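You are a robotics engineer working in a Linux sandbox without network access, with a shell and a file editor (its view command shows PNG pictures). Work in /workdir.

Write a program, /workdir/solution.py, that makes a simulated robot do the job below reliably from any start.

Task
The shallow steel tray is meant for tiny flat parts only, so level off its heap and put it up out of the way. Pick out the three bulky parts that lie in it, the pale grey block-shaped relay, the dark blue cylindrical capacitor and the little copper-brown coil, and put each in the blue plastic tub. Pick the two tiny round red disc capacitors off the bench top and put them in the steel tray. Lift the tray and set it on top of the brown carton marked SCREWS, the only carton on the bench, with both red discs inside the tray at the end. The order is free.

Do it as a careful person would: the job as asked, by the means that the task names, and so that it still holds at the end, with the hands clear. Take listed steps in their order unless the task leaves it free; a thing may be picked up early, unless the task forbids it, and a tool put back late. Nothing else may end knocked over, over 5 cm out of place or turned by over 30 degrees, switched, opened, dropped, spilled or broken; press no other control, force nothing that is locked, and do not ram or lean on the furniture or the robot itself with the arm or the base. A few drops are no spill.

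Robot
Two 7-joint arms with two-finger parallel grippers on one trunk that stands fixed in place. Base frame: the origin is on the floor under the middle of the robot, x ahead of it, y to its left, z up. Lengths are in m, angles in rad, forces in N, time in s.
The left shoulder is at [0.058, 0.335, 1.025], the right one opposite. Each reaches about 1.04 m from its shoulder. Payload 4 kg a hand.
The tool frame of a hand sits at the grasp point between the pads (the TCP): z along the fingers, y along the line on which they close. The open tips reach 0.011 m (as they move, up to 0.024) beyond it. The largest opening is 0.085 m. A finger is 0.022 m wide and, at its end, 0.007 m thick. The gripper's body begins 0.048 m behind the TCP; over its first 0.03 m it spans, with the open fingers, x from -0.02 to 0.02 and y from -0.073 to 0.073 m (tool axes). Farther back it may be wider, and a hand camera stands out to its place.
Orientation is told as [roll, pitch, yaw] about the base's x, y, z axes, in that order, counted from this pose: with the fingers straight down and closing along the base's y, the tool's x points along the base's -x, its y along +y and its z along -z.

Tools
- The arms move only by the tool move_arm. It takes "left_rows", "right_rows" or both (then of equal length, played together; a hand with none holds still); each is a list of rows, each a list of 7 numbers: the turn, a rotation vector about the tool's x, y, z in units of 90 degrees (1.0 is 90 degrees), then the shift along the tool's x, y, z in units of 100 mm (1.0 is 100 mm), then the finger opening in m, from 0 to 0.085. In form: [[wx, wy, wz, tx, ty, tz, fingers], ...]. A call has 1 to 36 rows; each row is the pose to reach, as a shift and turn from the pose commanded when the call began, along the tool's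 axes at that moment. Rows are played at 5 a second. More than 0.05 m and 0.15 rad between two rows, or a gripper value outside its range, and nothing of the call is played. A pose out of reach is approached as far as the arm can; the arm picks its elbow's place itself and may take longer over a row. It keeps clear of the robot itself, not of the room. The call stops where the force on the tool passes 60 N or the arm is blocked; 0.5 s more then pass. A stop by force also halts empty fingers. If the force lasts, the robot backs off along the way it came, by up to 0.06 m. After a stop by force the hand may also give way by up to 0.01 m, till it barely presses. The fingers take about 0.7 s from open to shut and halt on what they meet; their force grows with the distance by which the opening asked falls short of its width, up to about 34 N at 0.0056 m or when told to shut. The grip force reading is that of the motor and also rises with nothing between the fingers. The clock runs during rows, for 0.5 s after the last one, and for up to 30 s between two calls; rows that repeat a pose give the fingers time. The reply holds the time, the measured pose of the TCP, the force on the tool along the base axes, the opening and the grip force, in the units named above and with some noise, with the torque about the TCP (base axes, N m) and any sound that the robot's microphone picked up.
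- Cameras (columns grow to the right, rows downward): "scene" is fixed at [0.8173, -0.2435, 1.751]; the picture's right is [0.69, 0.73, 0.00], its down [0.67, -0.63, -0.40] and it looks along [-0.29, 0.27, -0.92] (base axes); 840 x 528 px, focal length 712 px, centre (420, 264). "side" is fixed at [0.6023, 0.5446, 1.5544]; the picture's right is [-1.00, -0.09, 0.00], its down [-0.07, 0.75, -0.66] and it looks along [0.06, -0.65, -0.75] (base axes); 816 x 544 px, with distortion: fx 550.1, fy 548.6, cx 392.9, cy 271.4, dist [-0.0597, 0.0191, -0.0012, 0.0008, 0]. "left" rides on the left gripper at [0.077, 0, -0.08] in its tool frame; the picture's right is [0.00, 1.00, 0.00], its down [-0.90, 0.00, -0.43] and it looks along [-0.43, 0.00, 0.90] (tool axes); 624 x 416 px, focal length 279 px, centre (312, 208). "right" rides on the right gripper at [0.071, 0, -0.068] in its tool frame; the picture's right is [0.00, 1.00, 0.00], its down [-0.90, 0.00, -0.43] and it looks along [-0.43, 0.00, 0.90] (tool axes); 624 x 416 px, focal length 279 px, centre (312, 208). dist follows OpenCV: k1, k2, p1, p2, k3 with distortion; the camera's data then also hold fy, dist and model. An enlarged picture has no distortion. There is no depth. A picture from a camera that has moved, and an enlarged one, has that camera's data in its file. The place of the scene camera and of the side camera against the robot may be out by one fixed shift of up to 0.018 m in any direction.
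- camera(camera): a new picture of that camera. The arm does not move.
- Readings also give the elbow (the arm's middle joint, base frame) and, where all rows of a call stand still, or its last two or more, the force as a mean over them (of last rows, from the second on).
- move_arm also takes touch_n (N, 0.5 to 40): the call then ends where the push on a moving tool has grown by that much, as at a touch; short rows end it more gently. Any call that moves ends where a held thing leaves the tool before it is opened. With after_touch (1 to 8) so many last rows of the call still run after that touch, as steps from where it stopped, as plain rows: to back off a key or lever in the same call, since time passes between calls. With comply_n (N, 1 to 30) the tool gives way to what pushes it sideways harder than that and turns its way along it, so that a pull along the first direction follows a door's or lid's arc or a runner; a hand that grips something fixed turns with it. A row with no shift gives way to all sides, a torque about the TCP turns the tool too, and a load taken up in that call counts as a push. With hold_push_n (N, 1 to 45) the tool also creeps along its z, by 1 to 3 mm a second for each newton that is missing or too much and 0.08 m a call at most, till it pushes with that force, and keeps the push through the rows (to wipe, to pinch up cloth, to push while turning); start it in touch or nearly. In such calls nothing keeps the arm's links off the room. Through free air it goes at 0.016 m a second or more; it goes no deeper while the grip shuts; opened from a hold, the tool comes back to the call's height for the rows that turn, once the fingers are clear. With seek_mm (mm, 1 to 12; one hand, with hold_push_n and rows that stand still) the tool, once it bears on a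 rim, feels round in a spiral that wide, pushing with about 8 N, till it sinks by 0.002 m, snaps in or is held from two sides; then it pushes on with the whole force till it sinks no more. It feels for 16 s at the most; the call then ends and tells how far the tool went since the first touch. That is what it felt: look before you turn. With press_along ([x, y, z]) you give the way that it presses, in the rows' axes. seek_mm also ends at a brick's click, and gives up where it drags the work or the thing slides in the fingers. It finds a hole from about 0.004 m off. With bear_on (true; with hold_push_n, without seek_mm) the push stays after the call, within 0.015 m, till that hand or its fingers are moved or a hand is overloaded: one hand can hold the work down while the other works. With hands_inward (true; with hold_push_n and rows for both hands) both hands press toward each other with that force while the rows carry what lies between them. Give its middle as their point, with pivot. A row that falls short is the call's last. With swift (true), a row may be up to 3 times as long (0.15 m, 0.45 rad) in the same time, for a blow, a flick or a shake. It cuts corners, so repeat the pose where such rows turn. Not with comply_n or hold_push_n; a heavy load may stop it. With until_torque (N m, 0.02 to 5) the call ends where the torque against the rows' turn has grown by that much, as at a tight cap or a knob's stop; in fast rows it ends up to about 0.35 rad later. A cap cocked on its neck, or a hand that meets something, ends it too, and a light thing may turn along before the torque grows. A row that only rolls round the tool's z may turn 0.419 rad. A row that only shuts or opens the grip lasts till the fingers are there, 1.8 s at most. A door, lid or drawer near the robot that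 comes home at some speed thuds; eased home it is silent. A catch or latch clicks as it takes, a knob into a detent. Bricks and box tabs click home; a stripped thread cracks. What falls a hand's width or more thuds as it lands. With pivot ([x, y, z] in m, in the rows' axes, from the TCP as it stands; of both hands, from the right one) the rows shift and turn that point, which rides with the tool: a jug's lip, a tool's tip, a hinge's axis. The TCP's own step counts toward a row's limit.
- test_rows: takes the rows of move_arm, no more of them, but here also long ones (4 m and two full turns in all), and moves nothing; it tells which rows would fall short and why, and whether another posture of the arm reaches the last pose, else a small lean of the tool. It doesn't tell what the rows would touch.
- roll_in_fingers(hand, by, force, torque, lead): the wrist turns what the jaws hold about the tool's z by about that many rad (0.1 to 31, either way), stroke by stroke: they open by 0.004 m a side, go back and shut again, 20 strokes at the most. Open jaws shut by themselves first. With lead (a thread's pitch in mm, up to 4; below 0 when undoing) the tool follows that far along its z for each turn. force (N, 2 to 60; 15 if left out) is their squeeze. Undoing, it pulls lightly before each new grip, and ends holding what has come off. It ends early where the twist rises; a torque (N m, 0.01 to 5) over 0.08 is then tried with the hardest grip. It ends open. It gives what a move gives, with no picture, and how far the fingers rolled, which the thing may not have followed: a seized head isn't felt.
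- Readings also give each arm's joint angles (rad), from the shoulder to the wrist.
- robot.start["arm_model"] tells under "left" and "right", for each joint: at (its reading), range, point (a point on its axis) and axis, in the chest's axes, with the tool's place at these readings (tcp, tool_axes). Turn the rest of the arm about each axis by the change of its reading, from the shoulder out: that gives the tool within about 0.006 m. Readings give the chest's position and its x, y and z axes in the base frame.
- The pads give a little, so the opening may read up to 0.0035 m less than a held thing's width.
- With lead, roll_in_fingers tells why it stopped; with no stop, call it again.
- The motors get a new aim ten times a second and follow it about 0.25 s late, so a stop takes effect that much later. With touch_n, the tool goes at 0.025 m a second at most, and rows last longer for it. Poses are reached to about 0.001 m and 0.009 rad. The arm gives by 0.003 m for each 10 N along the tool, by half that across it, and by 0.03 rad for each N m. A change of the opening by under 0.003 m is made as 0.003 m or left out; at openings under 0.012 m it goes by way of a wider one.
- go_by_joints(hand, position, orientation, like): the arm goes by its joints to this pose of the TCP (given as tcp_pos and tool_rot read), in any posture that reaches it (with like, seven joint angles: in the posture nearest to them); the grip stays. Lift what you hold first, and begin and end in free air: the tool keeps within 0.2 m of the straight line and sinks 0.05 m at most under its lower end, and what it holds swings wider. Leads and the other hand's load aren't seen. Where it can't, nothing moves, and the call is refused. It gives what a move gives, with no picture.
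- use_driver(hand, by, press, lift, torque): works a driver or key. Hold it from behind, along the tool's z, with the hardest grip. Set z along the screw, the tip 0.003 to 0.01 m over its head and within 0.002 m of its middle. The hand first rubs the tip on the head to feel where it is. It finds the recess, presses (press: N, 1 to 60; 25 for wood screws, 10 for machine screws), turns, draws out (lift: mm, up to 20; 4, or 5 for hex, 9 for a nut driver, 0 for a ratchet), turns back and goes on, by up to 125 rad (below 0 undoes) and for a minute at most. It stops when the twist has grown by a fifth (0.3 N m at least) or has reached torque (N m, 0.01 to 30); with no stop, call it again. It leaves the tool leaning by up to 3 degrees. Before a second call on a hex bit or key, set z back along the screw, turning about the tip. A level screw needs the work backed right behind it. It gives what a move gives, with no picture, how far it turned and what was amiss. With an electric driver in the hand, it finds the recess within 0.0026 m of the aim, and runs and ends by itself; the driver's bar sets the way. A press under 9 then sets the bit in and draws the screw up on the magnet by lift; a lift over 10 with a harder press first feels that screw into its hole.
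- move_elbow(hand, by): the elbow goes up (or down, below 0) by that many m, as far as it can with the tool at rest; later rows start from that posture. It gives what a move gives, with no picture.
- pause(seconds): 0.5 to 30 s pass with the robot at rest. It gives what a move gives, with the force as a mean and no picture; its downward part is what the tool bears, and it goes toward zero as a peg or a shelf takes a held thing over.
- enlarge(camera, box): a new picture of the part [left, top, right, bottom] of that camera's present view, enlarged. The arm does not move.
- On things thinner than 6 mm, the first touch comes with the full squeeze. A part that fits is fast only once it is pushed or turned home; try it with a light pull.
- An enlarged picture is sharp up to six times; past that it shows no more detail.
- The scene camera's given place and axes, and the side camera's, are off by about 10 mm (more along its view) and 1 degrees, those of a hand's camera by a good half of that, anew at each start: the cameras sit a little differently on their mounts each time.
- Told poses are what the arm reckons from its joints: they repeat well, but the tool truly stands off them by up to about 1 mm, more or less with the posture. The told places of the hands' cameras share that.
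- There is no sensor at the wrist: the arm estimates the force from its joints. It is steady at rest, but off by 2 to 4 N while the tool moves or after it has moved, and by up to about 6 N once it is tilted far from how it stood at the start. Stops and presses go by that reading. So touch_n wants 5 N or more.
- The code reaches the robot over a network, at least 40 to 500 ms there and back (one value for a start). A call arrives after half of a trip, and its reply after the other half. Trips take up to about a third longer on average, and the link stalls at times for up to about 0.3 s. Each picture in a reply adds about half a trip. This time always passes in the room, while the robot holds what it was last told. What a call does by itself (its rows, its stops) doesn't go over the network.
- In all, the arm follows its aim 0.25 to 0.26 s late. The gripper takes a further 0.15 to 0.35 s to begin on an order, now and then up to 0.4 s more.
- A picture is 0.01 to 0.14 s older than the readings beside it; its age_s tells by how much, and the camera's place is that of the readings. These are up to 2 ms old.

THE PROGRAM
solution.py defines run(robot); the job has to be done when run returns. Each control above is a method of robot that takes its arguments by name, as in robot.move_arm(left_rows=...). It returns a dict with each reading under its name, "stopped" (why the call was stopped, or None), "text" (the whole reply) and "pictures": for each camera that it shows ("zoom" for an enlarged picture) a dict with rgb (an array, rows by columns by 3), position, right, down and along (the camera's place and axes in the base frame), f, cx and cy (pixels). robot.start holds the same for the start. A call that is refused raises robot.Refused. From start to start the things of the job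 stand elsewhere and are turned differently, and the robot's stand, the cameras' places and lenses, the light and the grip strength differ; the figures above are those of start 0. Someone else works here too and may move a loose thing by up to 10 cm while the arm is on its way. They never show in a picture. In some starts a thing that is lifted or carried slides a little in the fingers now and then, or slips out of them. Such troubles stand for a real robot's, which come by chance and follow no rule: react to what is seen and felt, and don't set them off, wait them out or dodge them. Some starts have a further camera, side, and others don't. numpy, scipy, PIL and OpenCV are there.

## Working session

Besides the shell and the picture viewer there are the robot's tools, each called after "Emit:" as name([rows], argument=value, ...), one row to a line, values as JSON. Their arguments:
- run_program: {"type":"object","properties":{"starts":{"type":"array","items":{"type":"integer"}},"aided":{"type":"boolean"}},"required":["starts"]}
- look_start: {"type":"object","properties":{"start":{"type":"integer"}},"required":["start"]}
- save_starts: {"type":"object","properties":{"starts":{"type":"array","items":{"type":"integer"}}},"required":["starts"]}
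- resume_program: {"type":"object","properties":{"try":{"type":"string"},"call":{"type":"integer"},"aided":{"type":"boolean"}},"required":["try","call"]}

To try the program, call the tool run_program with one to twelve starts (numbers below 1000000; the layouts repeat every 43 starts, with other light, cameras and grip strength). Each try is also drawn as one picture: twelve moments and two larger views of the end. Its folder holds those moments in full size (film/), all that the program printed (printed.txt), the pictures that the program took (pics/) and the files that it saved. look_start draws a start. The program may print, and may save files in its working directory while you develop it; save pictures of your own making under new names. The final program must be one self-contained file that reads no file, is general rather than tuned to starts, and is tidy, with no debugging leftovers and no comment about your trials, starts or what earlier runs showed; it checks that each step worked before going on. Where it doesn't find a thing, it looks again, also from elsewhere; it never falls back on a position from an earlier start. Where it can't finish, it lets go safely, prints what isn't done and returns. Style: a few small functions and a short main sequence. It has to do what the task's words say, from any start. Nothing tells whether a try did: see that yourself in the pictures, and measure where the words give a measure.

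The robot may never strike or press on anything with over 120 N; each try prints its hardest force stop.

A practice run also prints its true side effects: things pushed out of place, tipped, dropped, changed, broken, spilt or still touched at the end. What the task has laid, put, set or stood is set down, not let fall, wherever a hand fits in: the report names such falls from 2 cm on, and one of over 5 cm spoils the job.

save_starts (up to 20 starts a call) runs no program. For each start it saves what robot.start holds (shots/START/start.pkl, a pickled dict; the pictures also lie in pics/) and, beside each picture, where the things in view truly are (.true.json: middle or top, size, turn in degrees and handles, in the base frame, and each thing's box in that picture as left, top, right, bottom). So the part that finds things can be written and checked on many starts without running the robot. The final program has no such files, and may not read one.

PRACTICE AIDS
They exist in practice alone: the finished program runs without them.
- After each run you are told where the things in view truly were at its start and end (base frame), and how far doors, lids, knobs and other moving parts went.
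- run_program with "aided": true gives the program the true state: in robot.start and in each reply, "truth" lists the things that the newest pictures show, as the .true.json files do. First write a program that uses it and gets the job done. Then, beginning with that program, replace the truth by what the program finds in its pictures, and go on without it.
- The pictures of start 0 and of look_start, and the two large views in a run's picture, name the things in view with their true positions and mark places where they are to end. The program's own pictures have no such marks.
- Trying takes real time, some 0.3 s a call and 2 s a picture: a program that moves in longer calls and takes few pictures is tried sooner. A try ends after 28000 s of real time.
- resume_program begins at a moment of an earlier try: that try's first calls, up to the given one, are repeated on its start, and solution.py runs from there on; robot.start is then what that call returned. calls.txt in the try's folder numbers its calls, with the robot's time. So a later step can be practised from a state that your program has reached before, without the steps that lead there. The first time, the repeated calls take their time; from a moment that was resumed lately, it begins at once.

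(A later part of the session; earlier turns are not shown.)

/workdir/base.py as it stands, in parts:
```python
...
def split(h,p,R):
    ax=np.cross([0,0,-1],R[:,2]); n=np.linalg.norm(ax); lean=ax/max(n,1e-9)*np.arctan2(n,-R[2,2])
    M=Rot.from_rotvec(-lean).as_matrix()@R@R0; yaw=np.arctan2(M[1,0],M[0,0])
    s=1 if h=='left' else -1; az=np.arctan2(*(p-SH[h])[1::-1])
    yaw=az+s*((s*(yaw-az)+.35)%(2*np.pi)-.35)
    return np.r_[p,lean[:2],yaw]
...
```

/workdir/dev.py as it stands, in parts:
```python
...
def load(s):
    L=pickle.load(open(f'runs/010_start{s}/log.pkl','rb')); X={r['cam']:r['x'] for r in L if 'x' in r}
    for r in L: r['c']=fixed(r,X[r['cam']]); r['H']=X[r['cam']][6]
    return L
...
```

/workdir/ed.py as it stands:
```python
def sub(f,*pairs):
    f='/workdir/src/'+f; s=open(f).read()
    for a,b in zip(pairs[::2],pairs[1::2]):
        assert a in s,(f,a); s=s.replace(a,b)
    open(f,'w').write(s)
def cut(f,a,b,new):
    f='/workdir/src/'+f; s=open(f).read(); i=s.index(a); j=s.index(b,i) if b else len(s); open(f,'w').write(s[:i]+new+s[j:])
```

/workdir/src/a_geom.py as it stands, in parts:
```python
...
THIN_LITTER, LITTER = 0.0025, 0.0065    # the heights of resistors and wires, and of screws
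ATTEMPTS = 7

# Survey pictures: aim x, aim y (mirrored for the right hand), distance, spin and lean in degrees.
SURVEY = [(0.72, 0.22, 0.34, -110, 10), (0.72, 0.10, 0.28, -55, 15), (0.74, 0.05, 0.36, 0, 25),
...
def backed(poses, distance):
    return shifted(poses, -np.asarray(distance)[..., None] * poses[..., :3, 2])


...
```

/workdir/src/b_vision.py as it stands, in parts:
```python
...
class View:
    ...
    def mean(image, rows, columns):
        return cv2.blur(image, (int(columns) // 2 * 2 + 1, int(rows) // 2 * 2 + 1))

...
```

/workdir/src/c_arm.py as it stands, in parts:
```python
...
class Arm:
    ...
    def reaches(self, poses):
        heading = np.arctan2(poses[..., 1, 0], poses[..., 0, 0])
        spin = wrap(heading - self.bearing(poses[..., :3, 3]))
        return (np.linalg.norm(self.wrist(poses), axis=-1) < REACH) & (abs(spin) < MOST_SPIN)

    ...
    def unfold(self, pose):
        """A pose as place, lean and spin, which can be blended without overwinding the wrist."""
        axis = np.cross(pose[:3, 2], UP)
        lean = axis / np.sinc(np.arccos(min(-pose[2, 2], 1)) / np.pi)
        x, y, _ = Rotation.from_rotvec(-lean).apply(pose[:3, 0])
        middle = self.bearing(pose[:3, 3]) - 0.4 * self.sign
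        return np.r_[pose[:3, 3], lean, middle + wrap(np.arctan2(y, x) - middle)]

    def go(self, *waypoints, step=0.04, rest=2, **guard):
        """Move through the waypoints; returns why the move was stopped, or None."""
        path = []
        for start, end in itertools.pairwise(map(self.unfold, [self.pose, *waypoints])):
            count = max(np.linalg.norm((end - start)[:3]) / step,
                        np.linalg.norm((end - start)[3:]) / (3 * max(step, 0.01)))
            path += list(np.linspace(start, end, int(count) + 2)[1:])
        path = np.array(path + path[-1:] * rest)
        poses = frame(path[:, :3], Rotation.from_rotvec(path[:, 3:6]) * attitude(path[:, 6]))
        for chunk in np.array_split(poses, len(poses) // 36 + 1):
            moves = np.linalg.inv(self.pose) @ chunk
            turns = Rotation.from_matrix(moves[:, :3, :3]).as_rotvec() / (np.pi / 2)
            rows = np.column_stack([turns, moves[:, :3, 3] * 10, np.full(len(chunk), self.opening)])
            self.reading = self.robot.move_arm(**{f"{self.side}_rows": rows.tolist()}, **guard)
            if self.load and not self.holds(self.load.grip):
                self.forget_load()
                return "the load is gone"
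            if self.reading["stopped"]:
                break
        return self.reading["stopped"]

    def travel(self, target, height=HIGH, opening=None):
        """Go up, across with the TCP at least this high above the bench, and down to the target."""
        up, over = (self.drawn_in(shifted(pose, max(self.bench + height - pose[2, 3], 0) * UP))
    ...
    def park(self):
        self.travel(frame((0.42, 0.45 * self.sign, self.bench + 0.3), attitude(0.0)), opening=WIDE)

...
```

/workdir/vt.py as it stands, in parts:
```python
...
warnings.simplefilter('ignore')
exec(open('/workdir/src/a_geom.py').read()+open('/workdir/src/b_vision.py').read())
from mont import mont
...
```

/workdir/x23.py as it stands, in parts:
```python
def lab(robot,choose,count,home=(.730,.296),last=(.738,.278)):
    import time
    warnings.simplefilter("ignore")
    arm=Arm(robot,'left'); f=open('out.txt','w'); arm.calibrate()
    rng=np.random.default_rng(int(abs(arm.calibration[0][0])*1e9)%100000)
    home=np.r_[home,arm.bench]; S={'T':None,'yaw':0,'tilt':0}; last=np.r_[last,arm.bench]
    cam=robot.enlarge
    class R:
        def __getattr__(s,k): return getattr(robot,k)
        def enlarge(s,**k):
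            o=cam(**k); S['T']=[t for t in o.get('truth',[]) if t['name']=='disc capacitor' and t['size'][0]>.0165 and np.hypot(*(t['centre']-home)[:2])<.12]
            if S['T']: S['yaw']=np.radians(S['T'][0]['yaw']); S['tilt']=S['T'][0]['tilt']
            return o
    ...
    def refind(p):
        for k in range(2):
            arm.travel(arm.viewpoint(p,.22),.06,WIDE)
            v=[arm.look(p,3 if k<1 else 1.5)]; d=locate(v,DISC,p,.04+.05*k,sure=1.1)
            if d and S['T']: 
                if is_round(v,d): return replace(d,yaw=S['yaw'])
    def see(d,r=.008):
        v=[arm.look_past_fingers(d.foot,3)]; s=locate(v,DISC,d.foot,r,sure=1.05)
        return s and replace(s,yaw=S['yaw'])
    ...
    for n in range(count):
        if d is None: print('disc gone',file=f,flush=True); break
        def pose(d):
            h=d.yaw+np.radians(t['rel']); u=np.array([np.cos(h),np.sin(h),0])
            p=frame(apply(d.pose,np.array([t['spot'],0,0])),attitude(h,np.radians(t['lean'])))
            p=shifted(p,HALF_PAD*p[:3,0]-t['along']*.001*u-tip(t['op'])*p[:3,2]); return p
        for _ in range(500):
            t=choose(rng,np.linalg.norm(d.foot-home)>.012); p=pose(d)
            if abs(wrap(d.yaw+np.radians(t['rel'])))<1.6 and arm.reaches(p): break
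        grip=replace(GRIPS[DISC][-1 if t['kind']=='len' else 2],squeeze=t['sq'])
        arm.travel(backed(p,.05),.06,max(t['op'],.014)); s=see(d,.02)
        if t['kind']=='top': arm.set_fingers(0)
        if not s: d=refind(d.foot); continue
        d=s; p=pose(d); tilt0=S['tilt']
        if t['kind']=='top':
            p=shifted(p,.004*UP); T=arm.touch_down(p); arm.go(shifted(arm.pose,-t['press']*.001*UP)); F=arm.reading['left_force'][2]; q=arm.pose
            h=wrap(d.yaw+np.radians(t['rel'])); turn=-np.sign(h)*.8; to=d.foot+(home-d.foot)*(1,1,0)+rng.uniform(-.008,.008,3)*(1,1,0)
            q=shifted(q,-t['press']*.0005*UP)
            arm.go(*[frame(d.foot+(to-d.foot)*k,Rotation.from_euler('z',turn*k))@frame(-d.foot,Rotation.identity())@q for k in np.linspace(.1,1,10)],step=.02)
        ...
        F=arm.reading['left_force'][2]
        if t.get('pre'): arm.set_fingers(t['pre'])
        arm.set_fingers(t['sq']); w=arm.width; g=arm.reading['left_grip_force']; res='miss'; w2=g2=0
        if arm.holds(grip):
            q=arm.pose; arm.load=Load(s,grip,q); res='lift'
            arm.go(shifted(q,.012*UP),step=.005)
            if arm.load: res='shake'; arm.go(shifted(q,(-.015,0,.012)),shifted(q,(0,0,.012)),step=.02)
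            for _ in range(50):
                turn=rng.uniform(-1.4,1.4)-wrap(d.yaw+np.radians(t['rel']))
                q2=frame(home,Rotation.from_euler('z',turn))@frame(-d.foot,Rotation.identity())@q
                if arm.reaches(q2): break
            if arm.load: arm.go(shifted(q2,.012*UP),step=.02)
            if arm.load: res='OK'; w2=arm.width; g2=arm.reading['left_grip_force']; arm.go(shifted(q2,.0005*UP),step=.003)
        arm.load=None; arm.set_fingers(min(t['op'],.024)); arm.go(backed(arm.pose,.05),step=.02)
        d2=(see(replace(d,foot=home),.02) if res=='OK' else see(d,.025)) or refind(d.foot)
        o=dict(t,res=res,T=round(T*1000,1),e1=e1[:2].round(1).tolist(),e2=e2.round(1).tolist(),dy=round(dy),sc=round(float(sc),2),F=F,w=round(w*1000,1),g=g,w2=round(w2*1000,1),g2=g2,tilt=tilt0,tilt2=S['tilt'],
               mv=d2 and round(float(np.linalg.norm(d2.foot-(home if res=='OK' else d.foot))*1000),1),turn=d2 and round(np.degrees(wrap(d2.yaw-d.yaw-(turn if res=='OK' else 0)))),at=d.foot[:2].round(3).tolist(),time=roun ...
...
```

Emit:
run_program(starts=[15,58,101,144,187,230], aided=true)

```text
start 15: the program crashed; ended at 1180 s after 667 calls; force stops 0; side effects: none; picture: runs/023_start15/film.png
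truly, at the start (base frame, m): relay middle [0.77, -0.01, 0.775], turned 180.0 degrees; blue parts tub middle [0.84, -0.175, 0.78], turned -150.0 degrees; capacitor middle [0.692, -0.006, 0.771], turned -90.0 degrees; choke coil middle [0.734, -0.012, 0.77], turned 180.0 degrees; disc capacitor middle [0.738, 0.278, 0.762], turned -53.0 degrees; parts tray middle [0.73, -0.01, 0.77], turned 175.0 degrees; disc capacitor middle [0.793, 0.08, 0.762], turned 63.0 degrees; spares box middle [0.64, -0.201, 0.805], turned 12.0 degrees; far socket switch middle [0.573, 0.345, 0.798], turned to -10.0 degrees (shut -10.0, open 10.0); iron rest middle [0.615, 0.12, 0.782], turned -92.0 degrees; black plug adapter middle [0.564, 0.401, 0.812], turned -120.0 degrees; heat sink middle [0.624, 0.284, 0.775], turned -130.0 degrees; middle socket switch middle [0.596, 0.383, 0.798], turned to -10.0 degrees (shut -10.0, open 10.0); extension board middle [0.579, 0.392, 0.778], turned -120.0 degrees; orange iron plug middle [0.59, 0.434, 0.808], turned -120.0 degrees; near socket switch middle [0.617, 0.419, 0.798], turned to -10.0 degrees (shut -10.0, open 10.0)
truly, at the end (base frame, m): relay middle [0.77, -0.01, 0.775], turned 180.0 degrees; blue parts tub middle [0.84, -0.175, 0.78], turned -150.0 degrees; capacitor middle [0.692, -0.006, 0.771], turned -90.0 degrees; choke coil middle [0.734, -0.012, 0.77], turned 180.0 degrees; disc capacitor middle [0.722, 0.3, 0.762], turned -147.0 degrees; parts tray middle [0.73, -0.01, 0.77], turned 175.0 degrees; disc capacitor middle [0.793, 0.08, 0.762], turned 63.0 degrees; spares box middle [0.64, -0.201, 0.805], turned 12.0 degrees; black jumper wire middle [0.722, 0.308, 0.761]; red slider middle [0.705, 0.355, 0.774], slid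 to 0.0 (shut 0.0, open 0.012); screw middle [0.673, 0.315, 0.762], turned 130.0 degrees; slide switch middle [0.704, 0.353, 0.765], turned -93.0 degrees; screw middle [0.674, 0.345, 0.762], turned 60.0 degrees; disc capacitor middle [0.748, 0.343, 0.762], turned -110.0 degrees; diode middle [0.767, 0.289, 0.761], turned -170.0 degrees; disc capacitor middle [0.767, 0.349, 0.762], turned -171.0 degrees
truly, parts that move: far socket switch turns from -10 (shut) to 10 (open) degrees: -10 at the start, -10 to -10 on the way, -10 at the end; middle socket switch turns from -10 (shut) to 10 (open) degrees: -10 at the start, -10 to -10 on the way, -10 at the end; near socket switch turns from -10 (shut) to 10 (open) degrees: -10 at the start, -10 to -10 on the way, -10 at the end; tester switch turns from -10 (shut) to 10 (open) degrees: -10 at the start, -10 to -10 on the way, -10 at the end; red slider slides from 0 (shut) to 12 (open) mm: -0 at the start, -0 to -0 on the way, 0 at the end; sprung battery contact slides from 0 (shut) to 4 (open) mm: -0 at the start, -0 to -0 on the way, -0 at the end; black test button slides from 0 (shut) to 1 (open) mm: -0 at the start, -0 to -0 on the way, -0 at the end
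Traceback (most recent call last):
  File "solution.py", line 839, in run
    def run(robot): lab(robot,choose,50)
                    ~~~^^^^^^^^^^^^^^^^^
  File "solution.py", line 808, in lab
    T=arm.touch_down(p); s=see(replace(d,foot=d.foot+T*UP))
  File "solution.py", line 509, in touch_down
    self.go(backed(pose, -0.006), step=0.0015, rest=0, touch_n=force)
    ~~~~~~~^^^^^^^^^^^^^^^^^^^^^^^^^^^^^^^^^^^^^^^^^^^^^^^^^^^^^^^^^^
  File "solution.py", line 481, in go
    self.reading = self.robot.move_arm(**{f"{self.side}_rows": rows.tolist()}, **guard)
                   ~~~~~~~~~~~~~~~~~~~^^^^^^^^^^^^^^^^^^^^^^^^^^^^^^^^^^^^^^^^^^^^^^^^^
Refused: row 1 steps farther than a row can; nothing moved

start 58: the program ran to its end; ended at 1433 s after 756 calls; force stops 0; side effects: none; picture: runs/023_start58/film.png
truly, at the start (base frame, m): relay middle [0.77, -0.01, 0.775], turned -180.0 degrees; blue parts tub middle [0.84, -0.175, 0.78], turned -150.0 degrees; capacitor middle [0.692, -0.006, 0.771], turned -90.0 degrees; choke coil middle [0.734, -0.012, 0.77], turned -180.0 degrees; disc capacitor middle [0.738, 0.278, 0.762], turned -53.0 degrees; parts tray middle [0.73, -0.01, 0.77], turned 175.0 degrees; disc capacitor middle [0.793, 0.08, 0.762], turned 63.0 degrees; spares box middle [0.64, -0.201, 0.805], turned 12.0 degrees; iron rest middle [0.615, 0.12, 0.782], turned -92.0 degrees; far socket switch middle [0.573, 0.345, 0.798], turned to -10.0 degrees (shut -10.0, open 10.0); black plug adapter middle [0.564, 0.401, 0.812], turned -120.0 degrees; heat sink middle [0.624, 0.284, 0.775], turned -130.0 degrees; middle socket switch middle [0.595, 0.383, 0.798], turned to -10.0 degrees (shut -10.0, open 10.0); extension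 board middle [0.578, 0.393, 0.778], turned -120.0 degrees; orange iron plug middle [0.59, 0.434, 0.808], turned -120.0 degrees; AV line tester middle [0.73, 0.15, 0.777], turned -176.0 degrees
truly, at the end (base frame, m): relay middle [0.77, -0.01, 0.775], turned -180.0 degrees; blue parts tub middle [0.84, -0.175, 0.78], turned -150.0 degrees; capacitor middle [0.692, -0.006, 0.771], turned -90.0 degrees; choke coil middle [0.734, -0.012, 0.77], turned -180.0 degrees; disc capacitor middle [0.733, 0.293, 0.762], turned 10.0 degrees; parts tray middle [0.73, -0.01, 0.77], turned 175.0 degrees; disc capacitor middle [0.793, 0.08, 0.762], turned 63.0 degrees; spares box middle [0.64, -0.201, 0.805], turned 12.0 degrees; black jumper wire middle [0.724, 0.306, 0.761]; screw middle [0.672, 0.318, 0.762], turned 123.0 degrees; red slider middle [0.708, 0.353, 0.774], slid to 0.0 (shut 0.0, open 0.012); heat sink middle [0.624, 0.284, 0.775], turned -130.0 degrees; slide switch middle [0.707, 0.351, 0.765], turned -94.0 degrees; screw middle [0.673, 0.346, 0.762], turned 60.0 degrees; resistor middle [0.725, 0.348, 0.761], turned -100.0 degrees; diode middle [0.767, 0.29, 0.761], turned -170.0 degrees
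truly, parts that move: far socket switch turns from -10 (shut) to 10 (open) degrees: -10 at the start, -10 to -10 on the way, -10 at the end; middle socket switch turns from -10 (shut) to 10 (open) degrees: -10 at the start, -10 to -10 on the way, -10 at the end; tester switch turns from -10 (shut) to 10 (open) degrees: -10 at the start, -10 to -10 on the way, -10 at the end; sprung battery contact slides from 0 (shut) to 4 (open) mm: -0 at the start, -0 to -0 on the way, -0 at the end; black test button slides from 0 (shut) to 1 (open) mm: -0 at the start, -0 to -0 on the way, -0 at the end; red slider slides from 0 (shut) to 12 (open) mm: -0 at the start, -0 to -0 on the way, 0 at the end

start 101: the program ran to its end; ended at 437 s after 276 calls; force stops 0; side effects: none; picture: runs/023_start101/film.png
truly, at the start (base frame, m): relay middle [0.77, -0.01, 0.775], turned 180.0 degrees; blue parts tub middle [0.84, -0.175, 0.78], turned -150.0 degrees; capacitor middle [0.692, -0.006, 0.771], turned -90.0 degrees; choke coil middle [0.734, -0.012, 0.77], turned 180.0 degrees; disc capacitor middle [0.738, 0.278, 0.762], turned -53.0 degrees; parts tray middle [0.73, -0.01, 0.77], turned 175.0 degrees; disc capacitor middle [0.793, 0.08, 0.762], turned 63.0 degrees; spares box middle [0.64, -0.201, 0.805], turned 12.0 degrees; far socket switch middle [0.573, 0.345, 0.798], turned to -10.0 degrees (shut -10.0, open 10.0); black plug adapter middle [0.564, 0.401, 0.812], turned -120.0 degrees; iron rest middle [0.615, 0.12, 0.782], turned -92.0 degrees; middle socket switch middle [0.596, 0.383, 0.798], turned to -10.0 degrees (shut -10.0, open 10.0); heat sink middle [0.624, 0.284, 0.775], turned -130.0 degrees; orange iron plug middle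 [0.59, 0.434, 0.808], turned -120.0 degrees; extension board middle [0.579, 0.392, 0.778], turned -120.0 degrees; near socket switch middle [0.617, 0.419, 0.798], turned to -10.0 degrees (shut -10.0, open 10.0)
truly, at the end (base frame, m): relay middle [0.77, -0.01, 0.775], turned 180.0 degrees; blue parts tub middle [0.84, -0.175, 0.78], turned -150.0 degrees; capacitor middle [0.692, -0.006, 0.771], turned -90.0 degrees; choke coil middle [0.734, -0.012, 0.77], turned 180.0 degrees; disc capacitor middle [0.72, 0.35, 0.764], turned -57.0 degrees; parts tray middle [0.73, -0.01, 0.77], turned 175.0 degrees; disc capacitor middle [0.793, 0.08, 0.762], turned 63.0 degrees; spares box middle [0.64, -0.201, 0.805], turned 12.0 degrees; screw middle [0.673, 0.315, 0.762], turned 130.0 degrees; red slider middle [0.705, 0.353, 0.774], slid to 0.0 (shut 0.0, open 0.012); heat sink middle [0.624, 0.284, 0.775], turned -130.0 degrees; diode middle [0.671, 0.331, 0.761], turned -60.0 degrees; black jumper wire middle [0.727, 0.305, 0.761]; screw middle [0.674, 0.345, 0.762], turned 60.0 degrees; slide switch middle [0.704, 0.351, 0.765], turned -94.0 degrees; resistor middle [0.729, 0.352, 0.761], turned -93.0 degrees
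truly, parts that move: far socket switch turns from -10 (shut) to 10 (open) degrees: -10 at the start, -10 to -10 on the way, -10 at the end; middle socket switch turns from -10 (shut) to 10 (open) degrees: -10 at the start, -10 to -10 on the way, -10 at the end; near socket switch turns from -10 (shut) to 10 (open) degrees: -10 at the start, -10 to -10 on the way, -10 at the end; tester switch turns from -10 (shut) to 10 (open) degrees: -10 at the start, -10 to -10 on the way, -10 at the end; sprung battery contact slides from 0 (shut) to 4 (open) mm: -0 at the start, -0 to -0 on the way, -0 at the end; black test button slides from 0 (shut) to 1 (open) mm: -0 at the start, -0 to -0 on the way, -0 at the end; red slider slides from 0 (shut) to 12 (open) mm: -0 at the start, -0 to -0 on the way, 0 at the end

start 144: the program crashed; ended at 787 s after 459 calls; force stops 0; side effects: none; picture: runs/023_start144/film.png
truly, at the start (base frame, m): relay middle [0.77, -0.01, 0.775], turned -180.0 degrees; blue parts tub middle [0.84, -0.175, 0.78], turned -150.0 degrees; capacitor middle [0.692, -0.006, 0.771], turned -90.0 degrees; choke coil middle [0.734, -0.012, 0.77], turned -180.0 degrees; disc capacitor middle [0.738, 0.278, 0.762], turned -53.0 degrees; parts tray middle [0.73, -0.01, 0.77], turned 175.0 degrees; disc capacitor middle [0.793, 0.08, 0.762], turned 63.0 degrees; spares box middle [0.64, -0.201, 0.805], turned 12.0 degrees; far socket switch middle [0.573, 0.345, 0.798], turned to -10.0 degrees (shut -10.0, open 10.0); iron rest middle [0.615, 0.12, 0.782], turned -92.0 degrees; black plug adapter middle [0.564, 0.401, 0.812], turned -120.0 degrees; heat sink middle [0.624, 0.284, 0.775], turned -130.0 degrees; middle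 socket switch middle [0.595, 0.383, 0.798], turned to -10.0 degrees (shut -10.0, open 10.0); extension board middle [0.578, 0.393, 0.778], turned -120.0 degrees; orange iron plug middle [0.59, 0.434, 0.808], turned -120.0 degrees; near socket switch middle [0.616, 0.419, 0.798], turned to -10.0 degrees (shut -10.0, open 10.0)
truly, at the end (base frame, m): relay middle [0.77, -0.01, 0.775], turned -180.0 degrees; blue parts tub middle [0.84, -0.175, 0.78], turned -150.0 degrees; capacitor middle [0.692, -0.006, 0.771], turned -90.0 degrees; choke coil middle [0.734, -0.012, 0.77], turned -180.0 degrees; disc capacitor middle [0.729, 0.293, 0.763], turned -142.0 degrees; parts tray middle [0.73, -0.01, 0.77], turned 175.0 degrees; disc capacitor middle [0.793, 0.08, 0.762], turned 63.0 degrees; spares box middle [0.64, -0.201, 0.805], turned 12.0 degrees; red slider middle [0.705, 0.354, 0.774], slid to 0.0 (shut 0.0, open 0.012); black jumper wire middle [0.734, 0.31, 0.762]; screw middle [0.673, 0.315, 0.762], turned 130.0 degrees; slide switch middle [0.704, 0.352, 0.765], turned -94.0 degrees; resistor middle [0.731, 0.347, 0.761], turned -83.0 degrees; screw middle [0.673, 0.346, 0.762], turned 60.0 degrees; disc capacitor middle [0.748, 0.344, 0.762], turned -110.0 degrees; diode middle [0.767, 0.29, 0.761], turned -170.0 degrees
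truly, parts that move: far socket switch turns from -10 (shut) to 10 (open) degrees: -10 at the start, -10 to -10 on the way, -10 at the end; middle socket switch turns from -10 (shut) to 10 (open) degrees: -10 at the start, -10 to -10 on the way, -10 at the end; near socket switch turns from -10 (shut) to 10 (open) degrees: -10 at the start, -10 to -10 on the way, -10 at the end; tester switch turns from -10 (shut) to 10 (open) degrees: -10 at the start, -10 to -10 on the way, -10 at the end; sprung battery contact slides from 0 (shut) to 4 (open) mm: -0 at the start, -0 to -0 on the way, -0 at the end; black test button slides from 0 (shut) to 1 (open) mm: -0 at the start, -0 to -0 on the way, -0 at the end; red slider slides from 0 (shut) to 12 (open) mm: -0 at the start, -0 to -0 on the way, 0 at the end
Traceback (most recent call last):
  File "solution.py", line 839, in run
    def run(robot): lab(robot,choose,50)
                    ~~~^^^^^^^^^^^^^^^^^
  File "solution.py", line 808, in lab
    T=arm.touch_down(p); s=see(replace(d,foot=d.foot+T*UP))
  File "solution.py", line 509, in touch_down
    self.go(backed(pose, -0.006), step=0.0015, rest=0, touch_n=force)
    ~~~~~~~^^^^^^^^^^^^^^^^^^^^^^^^^^^^^^^^^^^^^^^^^^^^^^^^^^^^^^^^^^
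  File "solution.py", line 481, in go
    self.reading = self.robot.move_arm(**{f"{self.side}_rows": rows.tolist()}, **guard)
                   ~~~~~~~~~~~~~~~~~~~^^^^^^^^^^^^^^^^^^^^^^^^^^^^^^^^^^^^^^^^^^^^^^^^^
Refused: row 1 steps farther than a row can; nothing moved

start 187: the program ran to its end; ended at 496 s after 253 calls; force stops 0; side effects: none; picture: runs/023_start187/film.png
truly, at the start (base frame, m): relay middle [0.77, -0.01, 0.775], turned 180.0 degrees; blue parts tub middle [0.84, -0.175, 0.78], turned -150.0 degrees; capacitor middle [0.692, -0.006, 0.771], turned -90.0 degrees; choke coil middle [0.734, -0.012, 0.77], turned 180.0 degrees; disc capacitor middle [0.738, 0.278, 0.762], turned -53.0 degrees; parts tray middle [0.73, -0.01, 0.77], turned 175.0 degrees; disc capacitor middle [0.793, 0.08, 0.762], turned 63.0 degrees; spares box middle [0.64, -0.201, 0.805], turned 12.0 degrees; far socket switch middle [0.573, 0.345, 0.798], turned to -10.0 degrees (shut -10.0, open 10.0); black plug adapter middle [0.564, 0.401, 0.812], turned -120.0 degrees; heat sink middle [0.624, 0.284, 0.775], turned -130.0 degrees; middle socket switch middle [0.596, 0.383, 0.798], turned to -10.0 degrees (shut -10.0, open 10.0); iron rest middle [0.615, 0.12, 0.782], turned -92.0 degrees; orange iron plug middle [0.59, 0.434, 0.808], turned -120.0 degrees; extension board middle [0.579, 0.392, 0.778], turned -120.0 degrees; near socket switch middle [0.617, 0.419, 0.798], turned to -10.0 degrees (shut -10.0, open 10.0)
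truly, at the end (base frame, m): relay middle [0.77, -0.01, 0.775], turned 180.0 degrees; blue parts tub middle [0.84, -0.175, 0.78], turned -150.0 degrees; capacitor middle [0.692, -0.006, 0.771], turned -90.0 degrees; choke coil middle [0.734, -0.012, 0.77], turned 180.0 degrees; disc capacitor middle [0.643, 0.331, 0.762], turned -105.0 degrees; parts tray middle [0.73, -0.01, 0.77], turned 175.0 degrees; disc capacitor middle [0.793, 0.08, 0.762], turned 63.0 degrees; spares box middle [0.64, -0.201, 0.805], turned 12.0 degrees; red slider middle [0.705, 0.353, 0.774], slid to -0.0 (shut 0.0, open 0.012); screw middle [0.673, 0.315, 0.762], turned 130.0 degrees; black jumper wire middle [0.724, 0.307, 0.761]; diode middle [0.671, 0.331, 0.761], turned -60.0 degrees; slide switch middle [0.704, 0.351, 0.765], turned -94.0 degrees; screw middle [0.674, 0.345, 0.762], turned 60.0 degrees; heat sink middle [0.624, 0.284, 0.775], turned -130.0 degrees; resistor middle [0.725, 0.348, 0.761], turned -100.0 degrees
truly, parts that move: far socket switch turns from -10 (shut) to 10 (open) degrees: -10 at the start, -10 to -10 on the way, -10 at the end; middle socket switch turns from -10 (shut) to 10 (open) degrees: -10 at the start, -10 to -10 on the way, -10 at the end; near socket switch turns from -10 (shut) to 10 (open) degrees: -10 at the start, -10 to -10 on the way, -10 at the end; tester switch turns from -10 (shut) to 10 (open) degrees: -10 at the start, -10 to -10 on the way, -10 at the end; sprung battery contact slides from 0 (shut) to 4 (open) mm: -0 at the start, -0 to -0 on the way, -0 at the end; black test button slides from 0 (shut) to 1 (open) mm: -0 at the start, -0 to -0 on the way, -0 at the end; red slider slides from 0 (shut) to 12 (open) mm: -0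 at the start, -0 to -0 on the way, -0 at the end

start 230: the program ran to its end; ended at 944 s after 588 calls; force stops 0; side effects: disc cap was pushed out of place; picture: runs/023_start230/film.png
truly, at the start (base frame, m): relay middle [0.77, -0.01, 0.775], turned 180.0 degrees; blue parts tub middle [0.84, -0.175, 0.78], turned -150.0 degrees; capacitor middle [0.692, -0.006, 0.771], turned -90.0 degrees; choke coil middle [0.734, -0.012, 0.77], turned 180.0 degrees; disc capacitor middle [0.738, 0.278, 0.762], turned -53.0 degrees; parts tray middle [0.73, -0.01, 0.77], turned 175.0 degrees; disc capacitor middle [0.793, 0.08, 0.762], turned 63.0 degrees; spares box middle [0.64, -0.201, 0.805], turned 12.0 degrees; far socket switch middle [0.573, 0.345, 0.798], turned to -10.0 degrees (shut -10.0, open 10.0); black plug adapter middle [0.564, 0.401, 0.812], turned -120.0 degrees; iron rest middle [0.615, 0.12, 0.782], turned -92.0 degrees; heat sink middle [0.624, 0.284, 0.775], turned -130.0 degrees; middle socket switch middle [0.596, 0.383, 0.798], turned to -10.0 degrees (shut -10.0, open 10.0); extension board middle [0.579, 0.392, 0.778], turned -120.0 degrees; orange iron plug middle [0.59, 0.434, 0.808], turned -120.0 degrees; near socket switch middle [0.617, 0.419, 0.798], turned to -10.0 degrees (shut -10.0, open 10.0)
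truly, at the end (base frame, m): relay middle [0.77, -0.01, 0.775], turned 180.0 degrees; blue parts tub middle [0.84, -0.175, 0.78], turned -150.0 degrees; capacitor middle [0.692, -0.006, 0.771], turned -90.0 degrees; choke coil middle [0.734, -0.012, 0.77], turned 180.0 degrees; disc capacitor middle [0.685, 0.193, 0.762], turned -137.0 degrees; parts tray middle [0.73, -0.01, 0.77], turned 175.0 degrees; disc capacitor middle [0.793, 0.08, 0.762], turned 63.0 degrees; spares box middle [0.64, -0.201, 0.805], turned 12.0 degrees; screw middle [0.673, 0.315, 0.762], turned 130.0 degrees; red slider middle [0.705, 0.353, 0.774], slid to 0.0 (shut 0.0, open 0.012); black jumper wire middle [0.726, 0.312, 0.761]; diode middle [0.671, 0.331, 0.761], turned -60.0 degrees; slide switch middle [0.704, 0.351, 0.765], turned -94.0 degrees; heat sink middle [0.624, 0.284, 0.775], turned -130.0 degrees; screw middle [0.674, 0.345, 0.762], turned 60.0 degrees; resistor middle [0.731, 0.348, 0.761], turned -84.0 degrees
truly, parts that move: far socket switch turns from -10 (shut) to 10 (open) degrees: -10 at the start, -10 to -10 on the way, -10 at the end; middle socket switch turns from -10 (shut) to 10 (open) degrees: -10 at the start, -10 to -10 on the way, -10 at the end; near socket switch turns from -10 (shut) to 10 (open) degrees: -10 at the start, -10 to -10 on the way, -10 at the end; tester switch turns from -10 (shut) to 10 (open) degrees: -10 at the start, -10 to -10 on the way, -10 at the end; sprung battery contact slides from 0 (shut) to 4 (open) mm: -0 at the start, -0 to -0 on the way, -0 at the end; black test button slides from 0 (shut) to 1 (open) mm: -0 at the start, -0 to -0 on the way, -0 at the end; red slider slides from 0 (shut) to 12 (open) mm: -0 at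 the start, -0 to -0 on the way, 0 at the end
```

```bash
cd /workdir && cat > xr.py <<'E'
import sys,glob,collections,numpy as np
R=[]
for a in sys.argv[1:]:
  for f in sorted(glob.glob(f'runs/{a}_*/out.txt')):
    for l in open(f):
        if "'res'" in l: R.append(dict(eval(l[l.index('{'):]),run=f[5:-8]))
G=collections.defaultdict(list)
for r in R:
    k=r['kind']; sk=abs((r['rel']+45)%90-45) if k!='lead' else abs(r['rel']); r['sk']=sk
    G[k,sk if k=='lead' else 0,r['lean']].append(r)
for k in sorted(G):
    print('%4s %d l%2d'%k,*['%s%.1f%s%s'%({'OK':'Y','miss':'M','lift':'L','shake':'S'}[r['res']],r['along']-r['e2'][0],'s%d'%r['sk'] if r['sk'] and k[0]!='lead' else '','(%s,%s,w%.0f)'%(r['mv'] and int(r['mv']),r['turn'] and r['turn']*int(np.sign(r['rel']) or 1),r['w']) if r['res']!='OK' or k[0]=='lead' else '') for r in sorted(G[k],key=lambda r:r['along']-r['e2'][0])])
for k in('e1','e2'): A=np.array([r[k] for r in R]); print(k,A.mean(0).round(2),A.std(0).round(2))
E
python3 xr.py 023; grep -h TOP runs/023_*/out.txt | sed -E "s/.*'rel': (-?[0-9]+), 'lean': ([0-9]+), 'along': ([0-9.]+).*'press': ([0-9.]+)\}/rel\1 l\2 al\3 p\4/"; grep -hc 'bad touch' runs/023_*/out.txt
```

```text
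lead 0 l18 Y-1.5(1,0,w8) Y-1.0(1,-1,w8) Y-0.5(1,-2,w8) Y0.6(0,-3,w8) Y0.6(1,4,w8)
lead 0 l26 Y-0.3(1,-4,w8) Y0.2(0,1,w8) Y0.4(0,-10,w8) Y0.7(0,2,w8) Y0.7(0,-4,w8)
lead 0 l34 Y-0.7(1,-1,w8) Y0.6(0,-1,w8)
lead 0 l42 Y-0.5(0,-5,w8) Y-0.4(1,-10,w8) Y0.4(0,-1,w8) Y0.8(1,-2,w8)
lead 20 l18 M-1.1(8,-41,w0) Y-0.4(0,-1,w8) Y-0.3(0,1,w8) Y0.4(0,-1,w8)
lead 20 l26 L2.0(4,13,w8)
lead 20 l34 Y-0.4(0,1,w8) S0.0(55,66,w8) M0.9(2,9,w0) Y0.9(0,3,w8)
lead 20 l42 Y-1.7(3,19,w8) Y-1.2(1,7,w8) M-0.1(17,-172,w0)
lead 40 l18 M0.4(41,94,w0)
lead 40 l26 M-0.5(13,17,w0) M0.0(16,44,w0) M1.1(None,None,w0) M2.0(None,None,w0)
lead 40 l34 M-0.5(6,-151,w0) Y1.1(6,28,w8)
lead 40 l42 M-1.2(42,-97,w0) M-0.7(18,-37,w0) Y0.6(4,19,w8)
lead 55 l18 M-0.5(89,-44,w0) M-0.2(2,-24,w0) M0.3(10,4,w0)
lead 55 l26 M-0.8(25,20,w0)
lead 55 l34 M-1.7(40,-83,w0) M-1.5(34,89,w0) M0.4(49,-33,w0)
lead 55 l42 M-1.0(13,-3,w0) M-0.7(27,128,w0)
 len 0 l10 Y0.1 Y0.2s4 Y0.8s4 Y0.8 L0.9(1,2,w15) Y1.1s4 Y1.2 Y1.6s4 Y1.9 Y2.0s4 Y2.5s4 Y2.7 Y2.8 Y3.0 Y3.4s4 L4.2s4(1,-1,w15)
 len 0 l18 L0.4s4(2,4,w17) Y0.6s4 L0.9s4(6,-50,w16) Y2.1s4 L2.2s4(1,-2,w14) Y2.2 Y2.4s4 Y2.8s4 Y3.0
 len 0 l26 Y-0.7s4 S-0.1s4(16,37,w17) Y0.1s4 Y0.6s4 Y0.8 L0.9(1,-1,w16) Y1.2 Y1.2 Y1.4 Y1.7 Y1.9s4 M2.0s4(1,2,w13) L2.1s4(1,6,w16) L2.4s4(1,-3,w14) L2.5s4(2,-9,w16)
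 len 0 l34 L-1.0s4(1,0,w16) Y-0.9 Y0.1s4 Y0.4 Y0.5 Y0.8s4 Y0.8s4 Y1.0s4 Y1.0s4 Y1.1 L1.4(2,-15,w16) Y1.5s4 S1.5(22,-71,w16) S1.7(14,84,w16) Y1.8s4 Y2.0 M2.0(5,-11,w12) L2.1(3,-15,w16) M2.5s4(4,-7,w12) M2.6s4(12,-40,w12) L2.7s4(5,-1,w16) M4.4s4(9,-10,w12)
side 0 l10 Y-0.4s8 Y-0.4s4 Y-0.2s4 Y0.0 Y0.1s4 L0.2(0,1,w9) Y0.3s4 Y0.7s8 Y0.7s8 Y0.7 Y1.3s4 Y1.6
side 0 l18 M-1.4s8(4,11,w4) L-1.4s8(4,1,w9) L-1.3s8(4,36,w9) Y-0.9s4 Y-0.6 Y-0.4s4 Y-0.4s4 Y-0.1s8 Y0.1s8 Y0.1 L1.0s8(5,13,w8) Y1.9s4 Y2.4s8 M3.1s4(6,-5,w6)
side 0 l26 Y-1.9 Y-0.9 Y-0.6 Y-0.5 Y-0.3s8 Y-0.0 Y0.5s4 Y0.8 S0.9(None,None,w9) Y1.7
side 0 l34 M-2.0s8(5,2,w6) Y-1.9s4 Y-1.5s4 Y-1.0s4 L-0.3s4(1,13,w8) Y0.0s8 Y0.3s4 Y0.3s8 Y0.4 Y0.4s4 Y0.5s4 Y0.5s4 S0.5s4(39,-140,w9) Y0.9
side 0 l42 Y-2.3 Y-1.9 Y-1.5s4 Y-1.0s8 Y-0.3s4 Y-0.1 Y0.9
e1 [ 0.31 -0.03] [0.5  0.36]
e2 [ 0.17 -0.03 -0.04] [0.86 0.52 0.08]
rel93 l42 al0.7 p0.6 T -2.0 F -0.2 -1.4 drag 7.3 off 10.1 turn 7 of -46 tilt 2/2
rel89 l18 al0.1 p1.2 T -1.3 F -0.2 -2.3 drag 0.6 off 6.9 turn 5 of 46 tilt 2/2
rel105 l42 al0.6 p0.6 T -4.3 F 1.4 1.4 drag 4.0 off 11.1 turn 6 of 46 tilt 2/34
rel-51 l26 al1.4 p0.6 T -0.4 F 3.2 -0.1 drag 8.1 off 8.2 turn -8 of -46 tilt 2/2
rel-91 l18 al1.7 p0.6 T 0.1 F 2.5 3.6 drag 4.7 off 2.5 turn -33 of -46 tilt 2/2
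rel15 l18 al0.9 p1.2 T -0.3 F 2.5 4.6 drag 11.2 off 3.5 turn -19 of -46 tilt 2/2
rel20 l18 al0.6 p1.2 T -0.4 F 2.2 4.6 drag 2.9 off 1.8 turn -15 of -46 tilt 2/2
rel-105 l34 al1.4 p1.2 T -0.2 F 4.6 5.4 drag 7.5 off 0.8 turn -21 of -46 tilt 2/2
rel-66 l26 al0.9 p1.2 T -0.3 F 3.6 4.6 drag 10.9 off 2.6 turn 19 of 46 tilt 2/2
rel137 l42 al1.0 p0.6 T -1.9 F 1.9 0.1 drag 1.1 off 9.8 turn 19 of 46 tilt 2/2
rel-60 l18 al0.7 p0.6 T -0.7 F 2.8 -0.2 drag 10.0 off 11.2 turn -3 of -46 tilt 2/2
rel-84 l26 al1.9 p1.2 T -4.9 F 2.7 3.4 drag 6.9 off 22.9 turn -28 of -46 tilt 2/2
rel-55 l18 al0.8 p1.2 T -1.2 F 2.6 0.8 drag 8.6 off 13.9 turn -2 of -46 tilt 2/2
rel80 l18 al0.5 p0.6 T -0.3 F 1.8 2.8 drag 13.2 off 2.3 turn 30 of 46 tilt 2/2
rel-55 l26 al0.1 p1.2 T -1.7 F 7.6 6.6 drag 5.0 off 2.4 turn -6 of -46 tilt 2/2
rel106 l26 al1.2 p1.2 T -0.5 F 3.6 1.1 drag 8.7 off 10.2 turn 1 of -46 tilt 2/2
rel-164 l34 al1.4 p1.2 T -1.0 F 3.3 3.8 drag 3.3 off 2.2 turn -9 of -46 tilt 2/2
rel109 l42 al0.7 p1.2 T 1.1 F 2.0 5.1 drag 9.9 off 3.2 turn -13 of -46 tilt 2/2
rel-80 l18 al1.7 p0.6 T -0.3 F 1.7 2.3 drag 7.3 off 2.1 turn -34 of -46 tilt 2/2
rel30 l26 al1.5 p0.6 T -0.6 F 3.1 1.6 drag 4.2 off 3.5 turn 6 of 46 tilt 2/2
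rel125 l26 al0.0 p0.6 T -0.5 F 2.6 2.9 drag 9.1 off 1.1 turn 18 of 46 tilt 2/7
rel65 l18 al1.4 p1.2 T -0.3 F 2.9 -1.3 drag 12.0 off 14.1 turn 2 of 46 tilt 2/2
rel15 l34 al0.5 p0.6 T -0.7 F 3.7 0.8 drag 6.0 off 7.9 turn -12 of -46 tilt 2/2
rel156 l26 al1.4 p0.6 T -0.6 F 3.5 1.5 drag 1.2 off 3.9 turn -6 of -46 tilt 2/2
rel-90 l26 al0.7 p1.2 T -0.2 F 3.9 4.6 drag 6.6 off 1.9 turn 26 of 46 tilt 2/2
rel-72 l42 al0.4 p1.2 T 0.1 F 5.8 1.3 drag 10.4 off 15.2 turn -1 of -46 tilt 2/2
rel102 l18 al1.8 p1.2 T -1.3 F 3.7 3.2 drag 8.8 off 4.1 turn -13 of -46 tilt 178/178
rel81 l42 al0.9 p1.2 T -1.7 F 5.9 5.2 drag 8.5 off 7.3 turn 13 of 46 tilt 178/178
rel112 l18 al0.7 p1.2 T -1.1 F 3.3 0.8 drag 3.2 off 14.6 turn -4 of -46 tilt 178/178
rel-19 l34 al1.0 p0.6 T -2.0 F 3.8 1.0 drag 10.1 off 12.1 turn 10 of 46 tilt 178/178
rel-79 l42 al1.1 p1.2 T -1.6 F 4.4 6.8 drag 1.7 off 3.6 turn 20 of 46 tilt 178/178
rel-141 l34 al0.7 p0.6 T -2.0 F 3.1 0.8 drag 7.2 off 12.1 turn -5 of 46 tilt 178/178
0
2
1
0
0
0
```

```bash
cd /workdir && python3 - <<'E'
import pickle
s=pickle.load(open('/workdir/shots/3/start.pkl','rb'))
for side in('left','right'):
    m=s['arm_model'][side]; print(side,{k:v for k,v in m.items() if k!='joints'} if isinstance(m,dict) else '')
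    for j in (m['joints'] if isinstance(m,dict) else m): print('  ',j)
E
python3 - <<'E'
from ed import *
sub('c_arm.py','''            if self.reading["stopped"]:
                break
        return self.reading["stopped"]
''','''            if self.reading["stopped"]:
                return self.reading["stopped"]
            if np.linalg.norm(self.unfold(self.pose) - self.unfold(chunk[-1])) > 0.03:
                return FELL_SHORT
        return None
''')
sub('a_geom.py','ATTEMPTS = 7\n','ATTEMPTS = 7\nFELL_SHORT = "the arm fell short"\n')
s=open('x23.py').read()
s=s.replace("        def enlarge(s,**k):","""        def move_arm(s,**k):
            o=robot.move_arm(**k); print(np.round(o['left_joint angles'],2).tolist(),o['left_elbow'],o['left_tcp_pos'],o['left_tool_rot'],[l[:200] for l in o['text'].split('\\n') if 'reach' in l],file=fj,flush=True); return o
        def enlarge(s,**k):""").replace("f=open('out.txt','w');","f=open('out.txt','w'); fj=open('joints.txt','w');")
s=s.replace("arm.travel(backed(p,.05),.06,max(t['op'],.014)); s=see(d,.02)","""why=arm.travel(backed(p,.05),.06,max(t['op'],.014))
        if why:
            print(n,'short',why,t,file=f,flush=True); arm.park(); o=robot.go_by_joints(hand='left',position=robot.start['left_tcp_pos'],orientation=robot.start['left_tool_rot'],like=robot.start['left_joint angles']); arm.reading=o; print('BYJ',o['text'],file=fj); d=refind(d.foot); continue
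        s=see(d,.02)""")
s=s.replace("<1.6 and arm.reaches(p)","<1.3 and arm.reaches(p)").replace("turn=rng.uniform(-1.4,1.4)","turn=rng.uniform(-1.2,1.2)")
open('x24.py','w').write(s)
E
cat > /tmp/t.py <<'E'
def choose(rng,astray):
    lean=int(rng.choice([10,18,26,34,42])); sg=int(rng.choice([-1,1]))
    sk=0 if astray else int(rng.choice([0,0,12,24,36,48]))
    if rng.random()<.04: return dict(kind='len',rel=90*sg,lean=10,along=2,spot=.004,op=.024,sq=.012)
    spot=round(rng.uniform(1,12) if sk==0 and not astray else rng.uniform(2,7),1)/1000
    return dict(kind='side',rel=int(rng.choice([0,180])+sk*sg),lean=lean,along=0,spot=spot,op=round(.0155+.012*np.sin(np.radians(sk)),4),sq=.0055)
def run(robot): lab(robot,choose,50)
E
cat src/[a-d]_*.py x24.py /tmp/t.py > solution.py; python3 -m py_compile solution.py
```

```text
left {'at': [-0.14591, 0.34767, -0.44279, 1.57865, 0.15446, 1.25018, 2.8201], 'range': [[-3.05433, 3.05433], [-2.19911, 2.19911], [-3.05433, 3.05433], [0.03491, 2.53073], [-3.05433, 3.05433], [-2.04204, 2.04204], [-3.05433, 3.05433]], 'point': [[0.06, 0.33, -0.1284], [0.0592, 0.3353, 0.0], [0.1292, 0.352, 0.1978], [0.1984, 0.3564, 0.3965], [0.3843, 0.2876, 0.3318], [0.4796, 0.2556, 0.2984], [0.4795, 0.2555, 0.1309]], 'axis': [[0.0, 0.0, -1.0], [-0.1454, 0.9894, 0.0], [0.337, 0.0495, 0.9402], [0.2671, 0.9526, -0.1459], [0.9001, -0.3007, -0.3152], [0.3169, 0.9485, 0.0], [0.0, 0.0001, -1.0]], 'slides': [False, False, False, False, False, False, False], 'tcp': [0.4795, 0.2555, -0.0111], 'tool_axes': [[-1.0, 0.0009, 0.0], [0.0009, 1.0, 0.0001], [0.0, 0.0001, -1.0]]}
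Traceback (most recent call last):
  File "<stdin>", line 5, in <module>
KeyError: 'joints'
```

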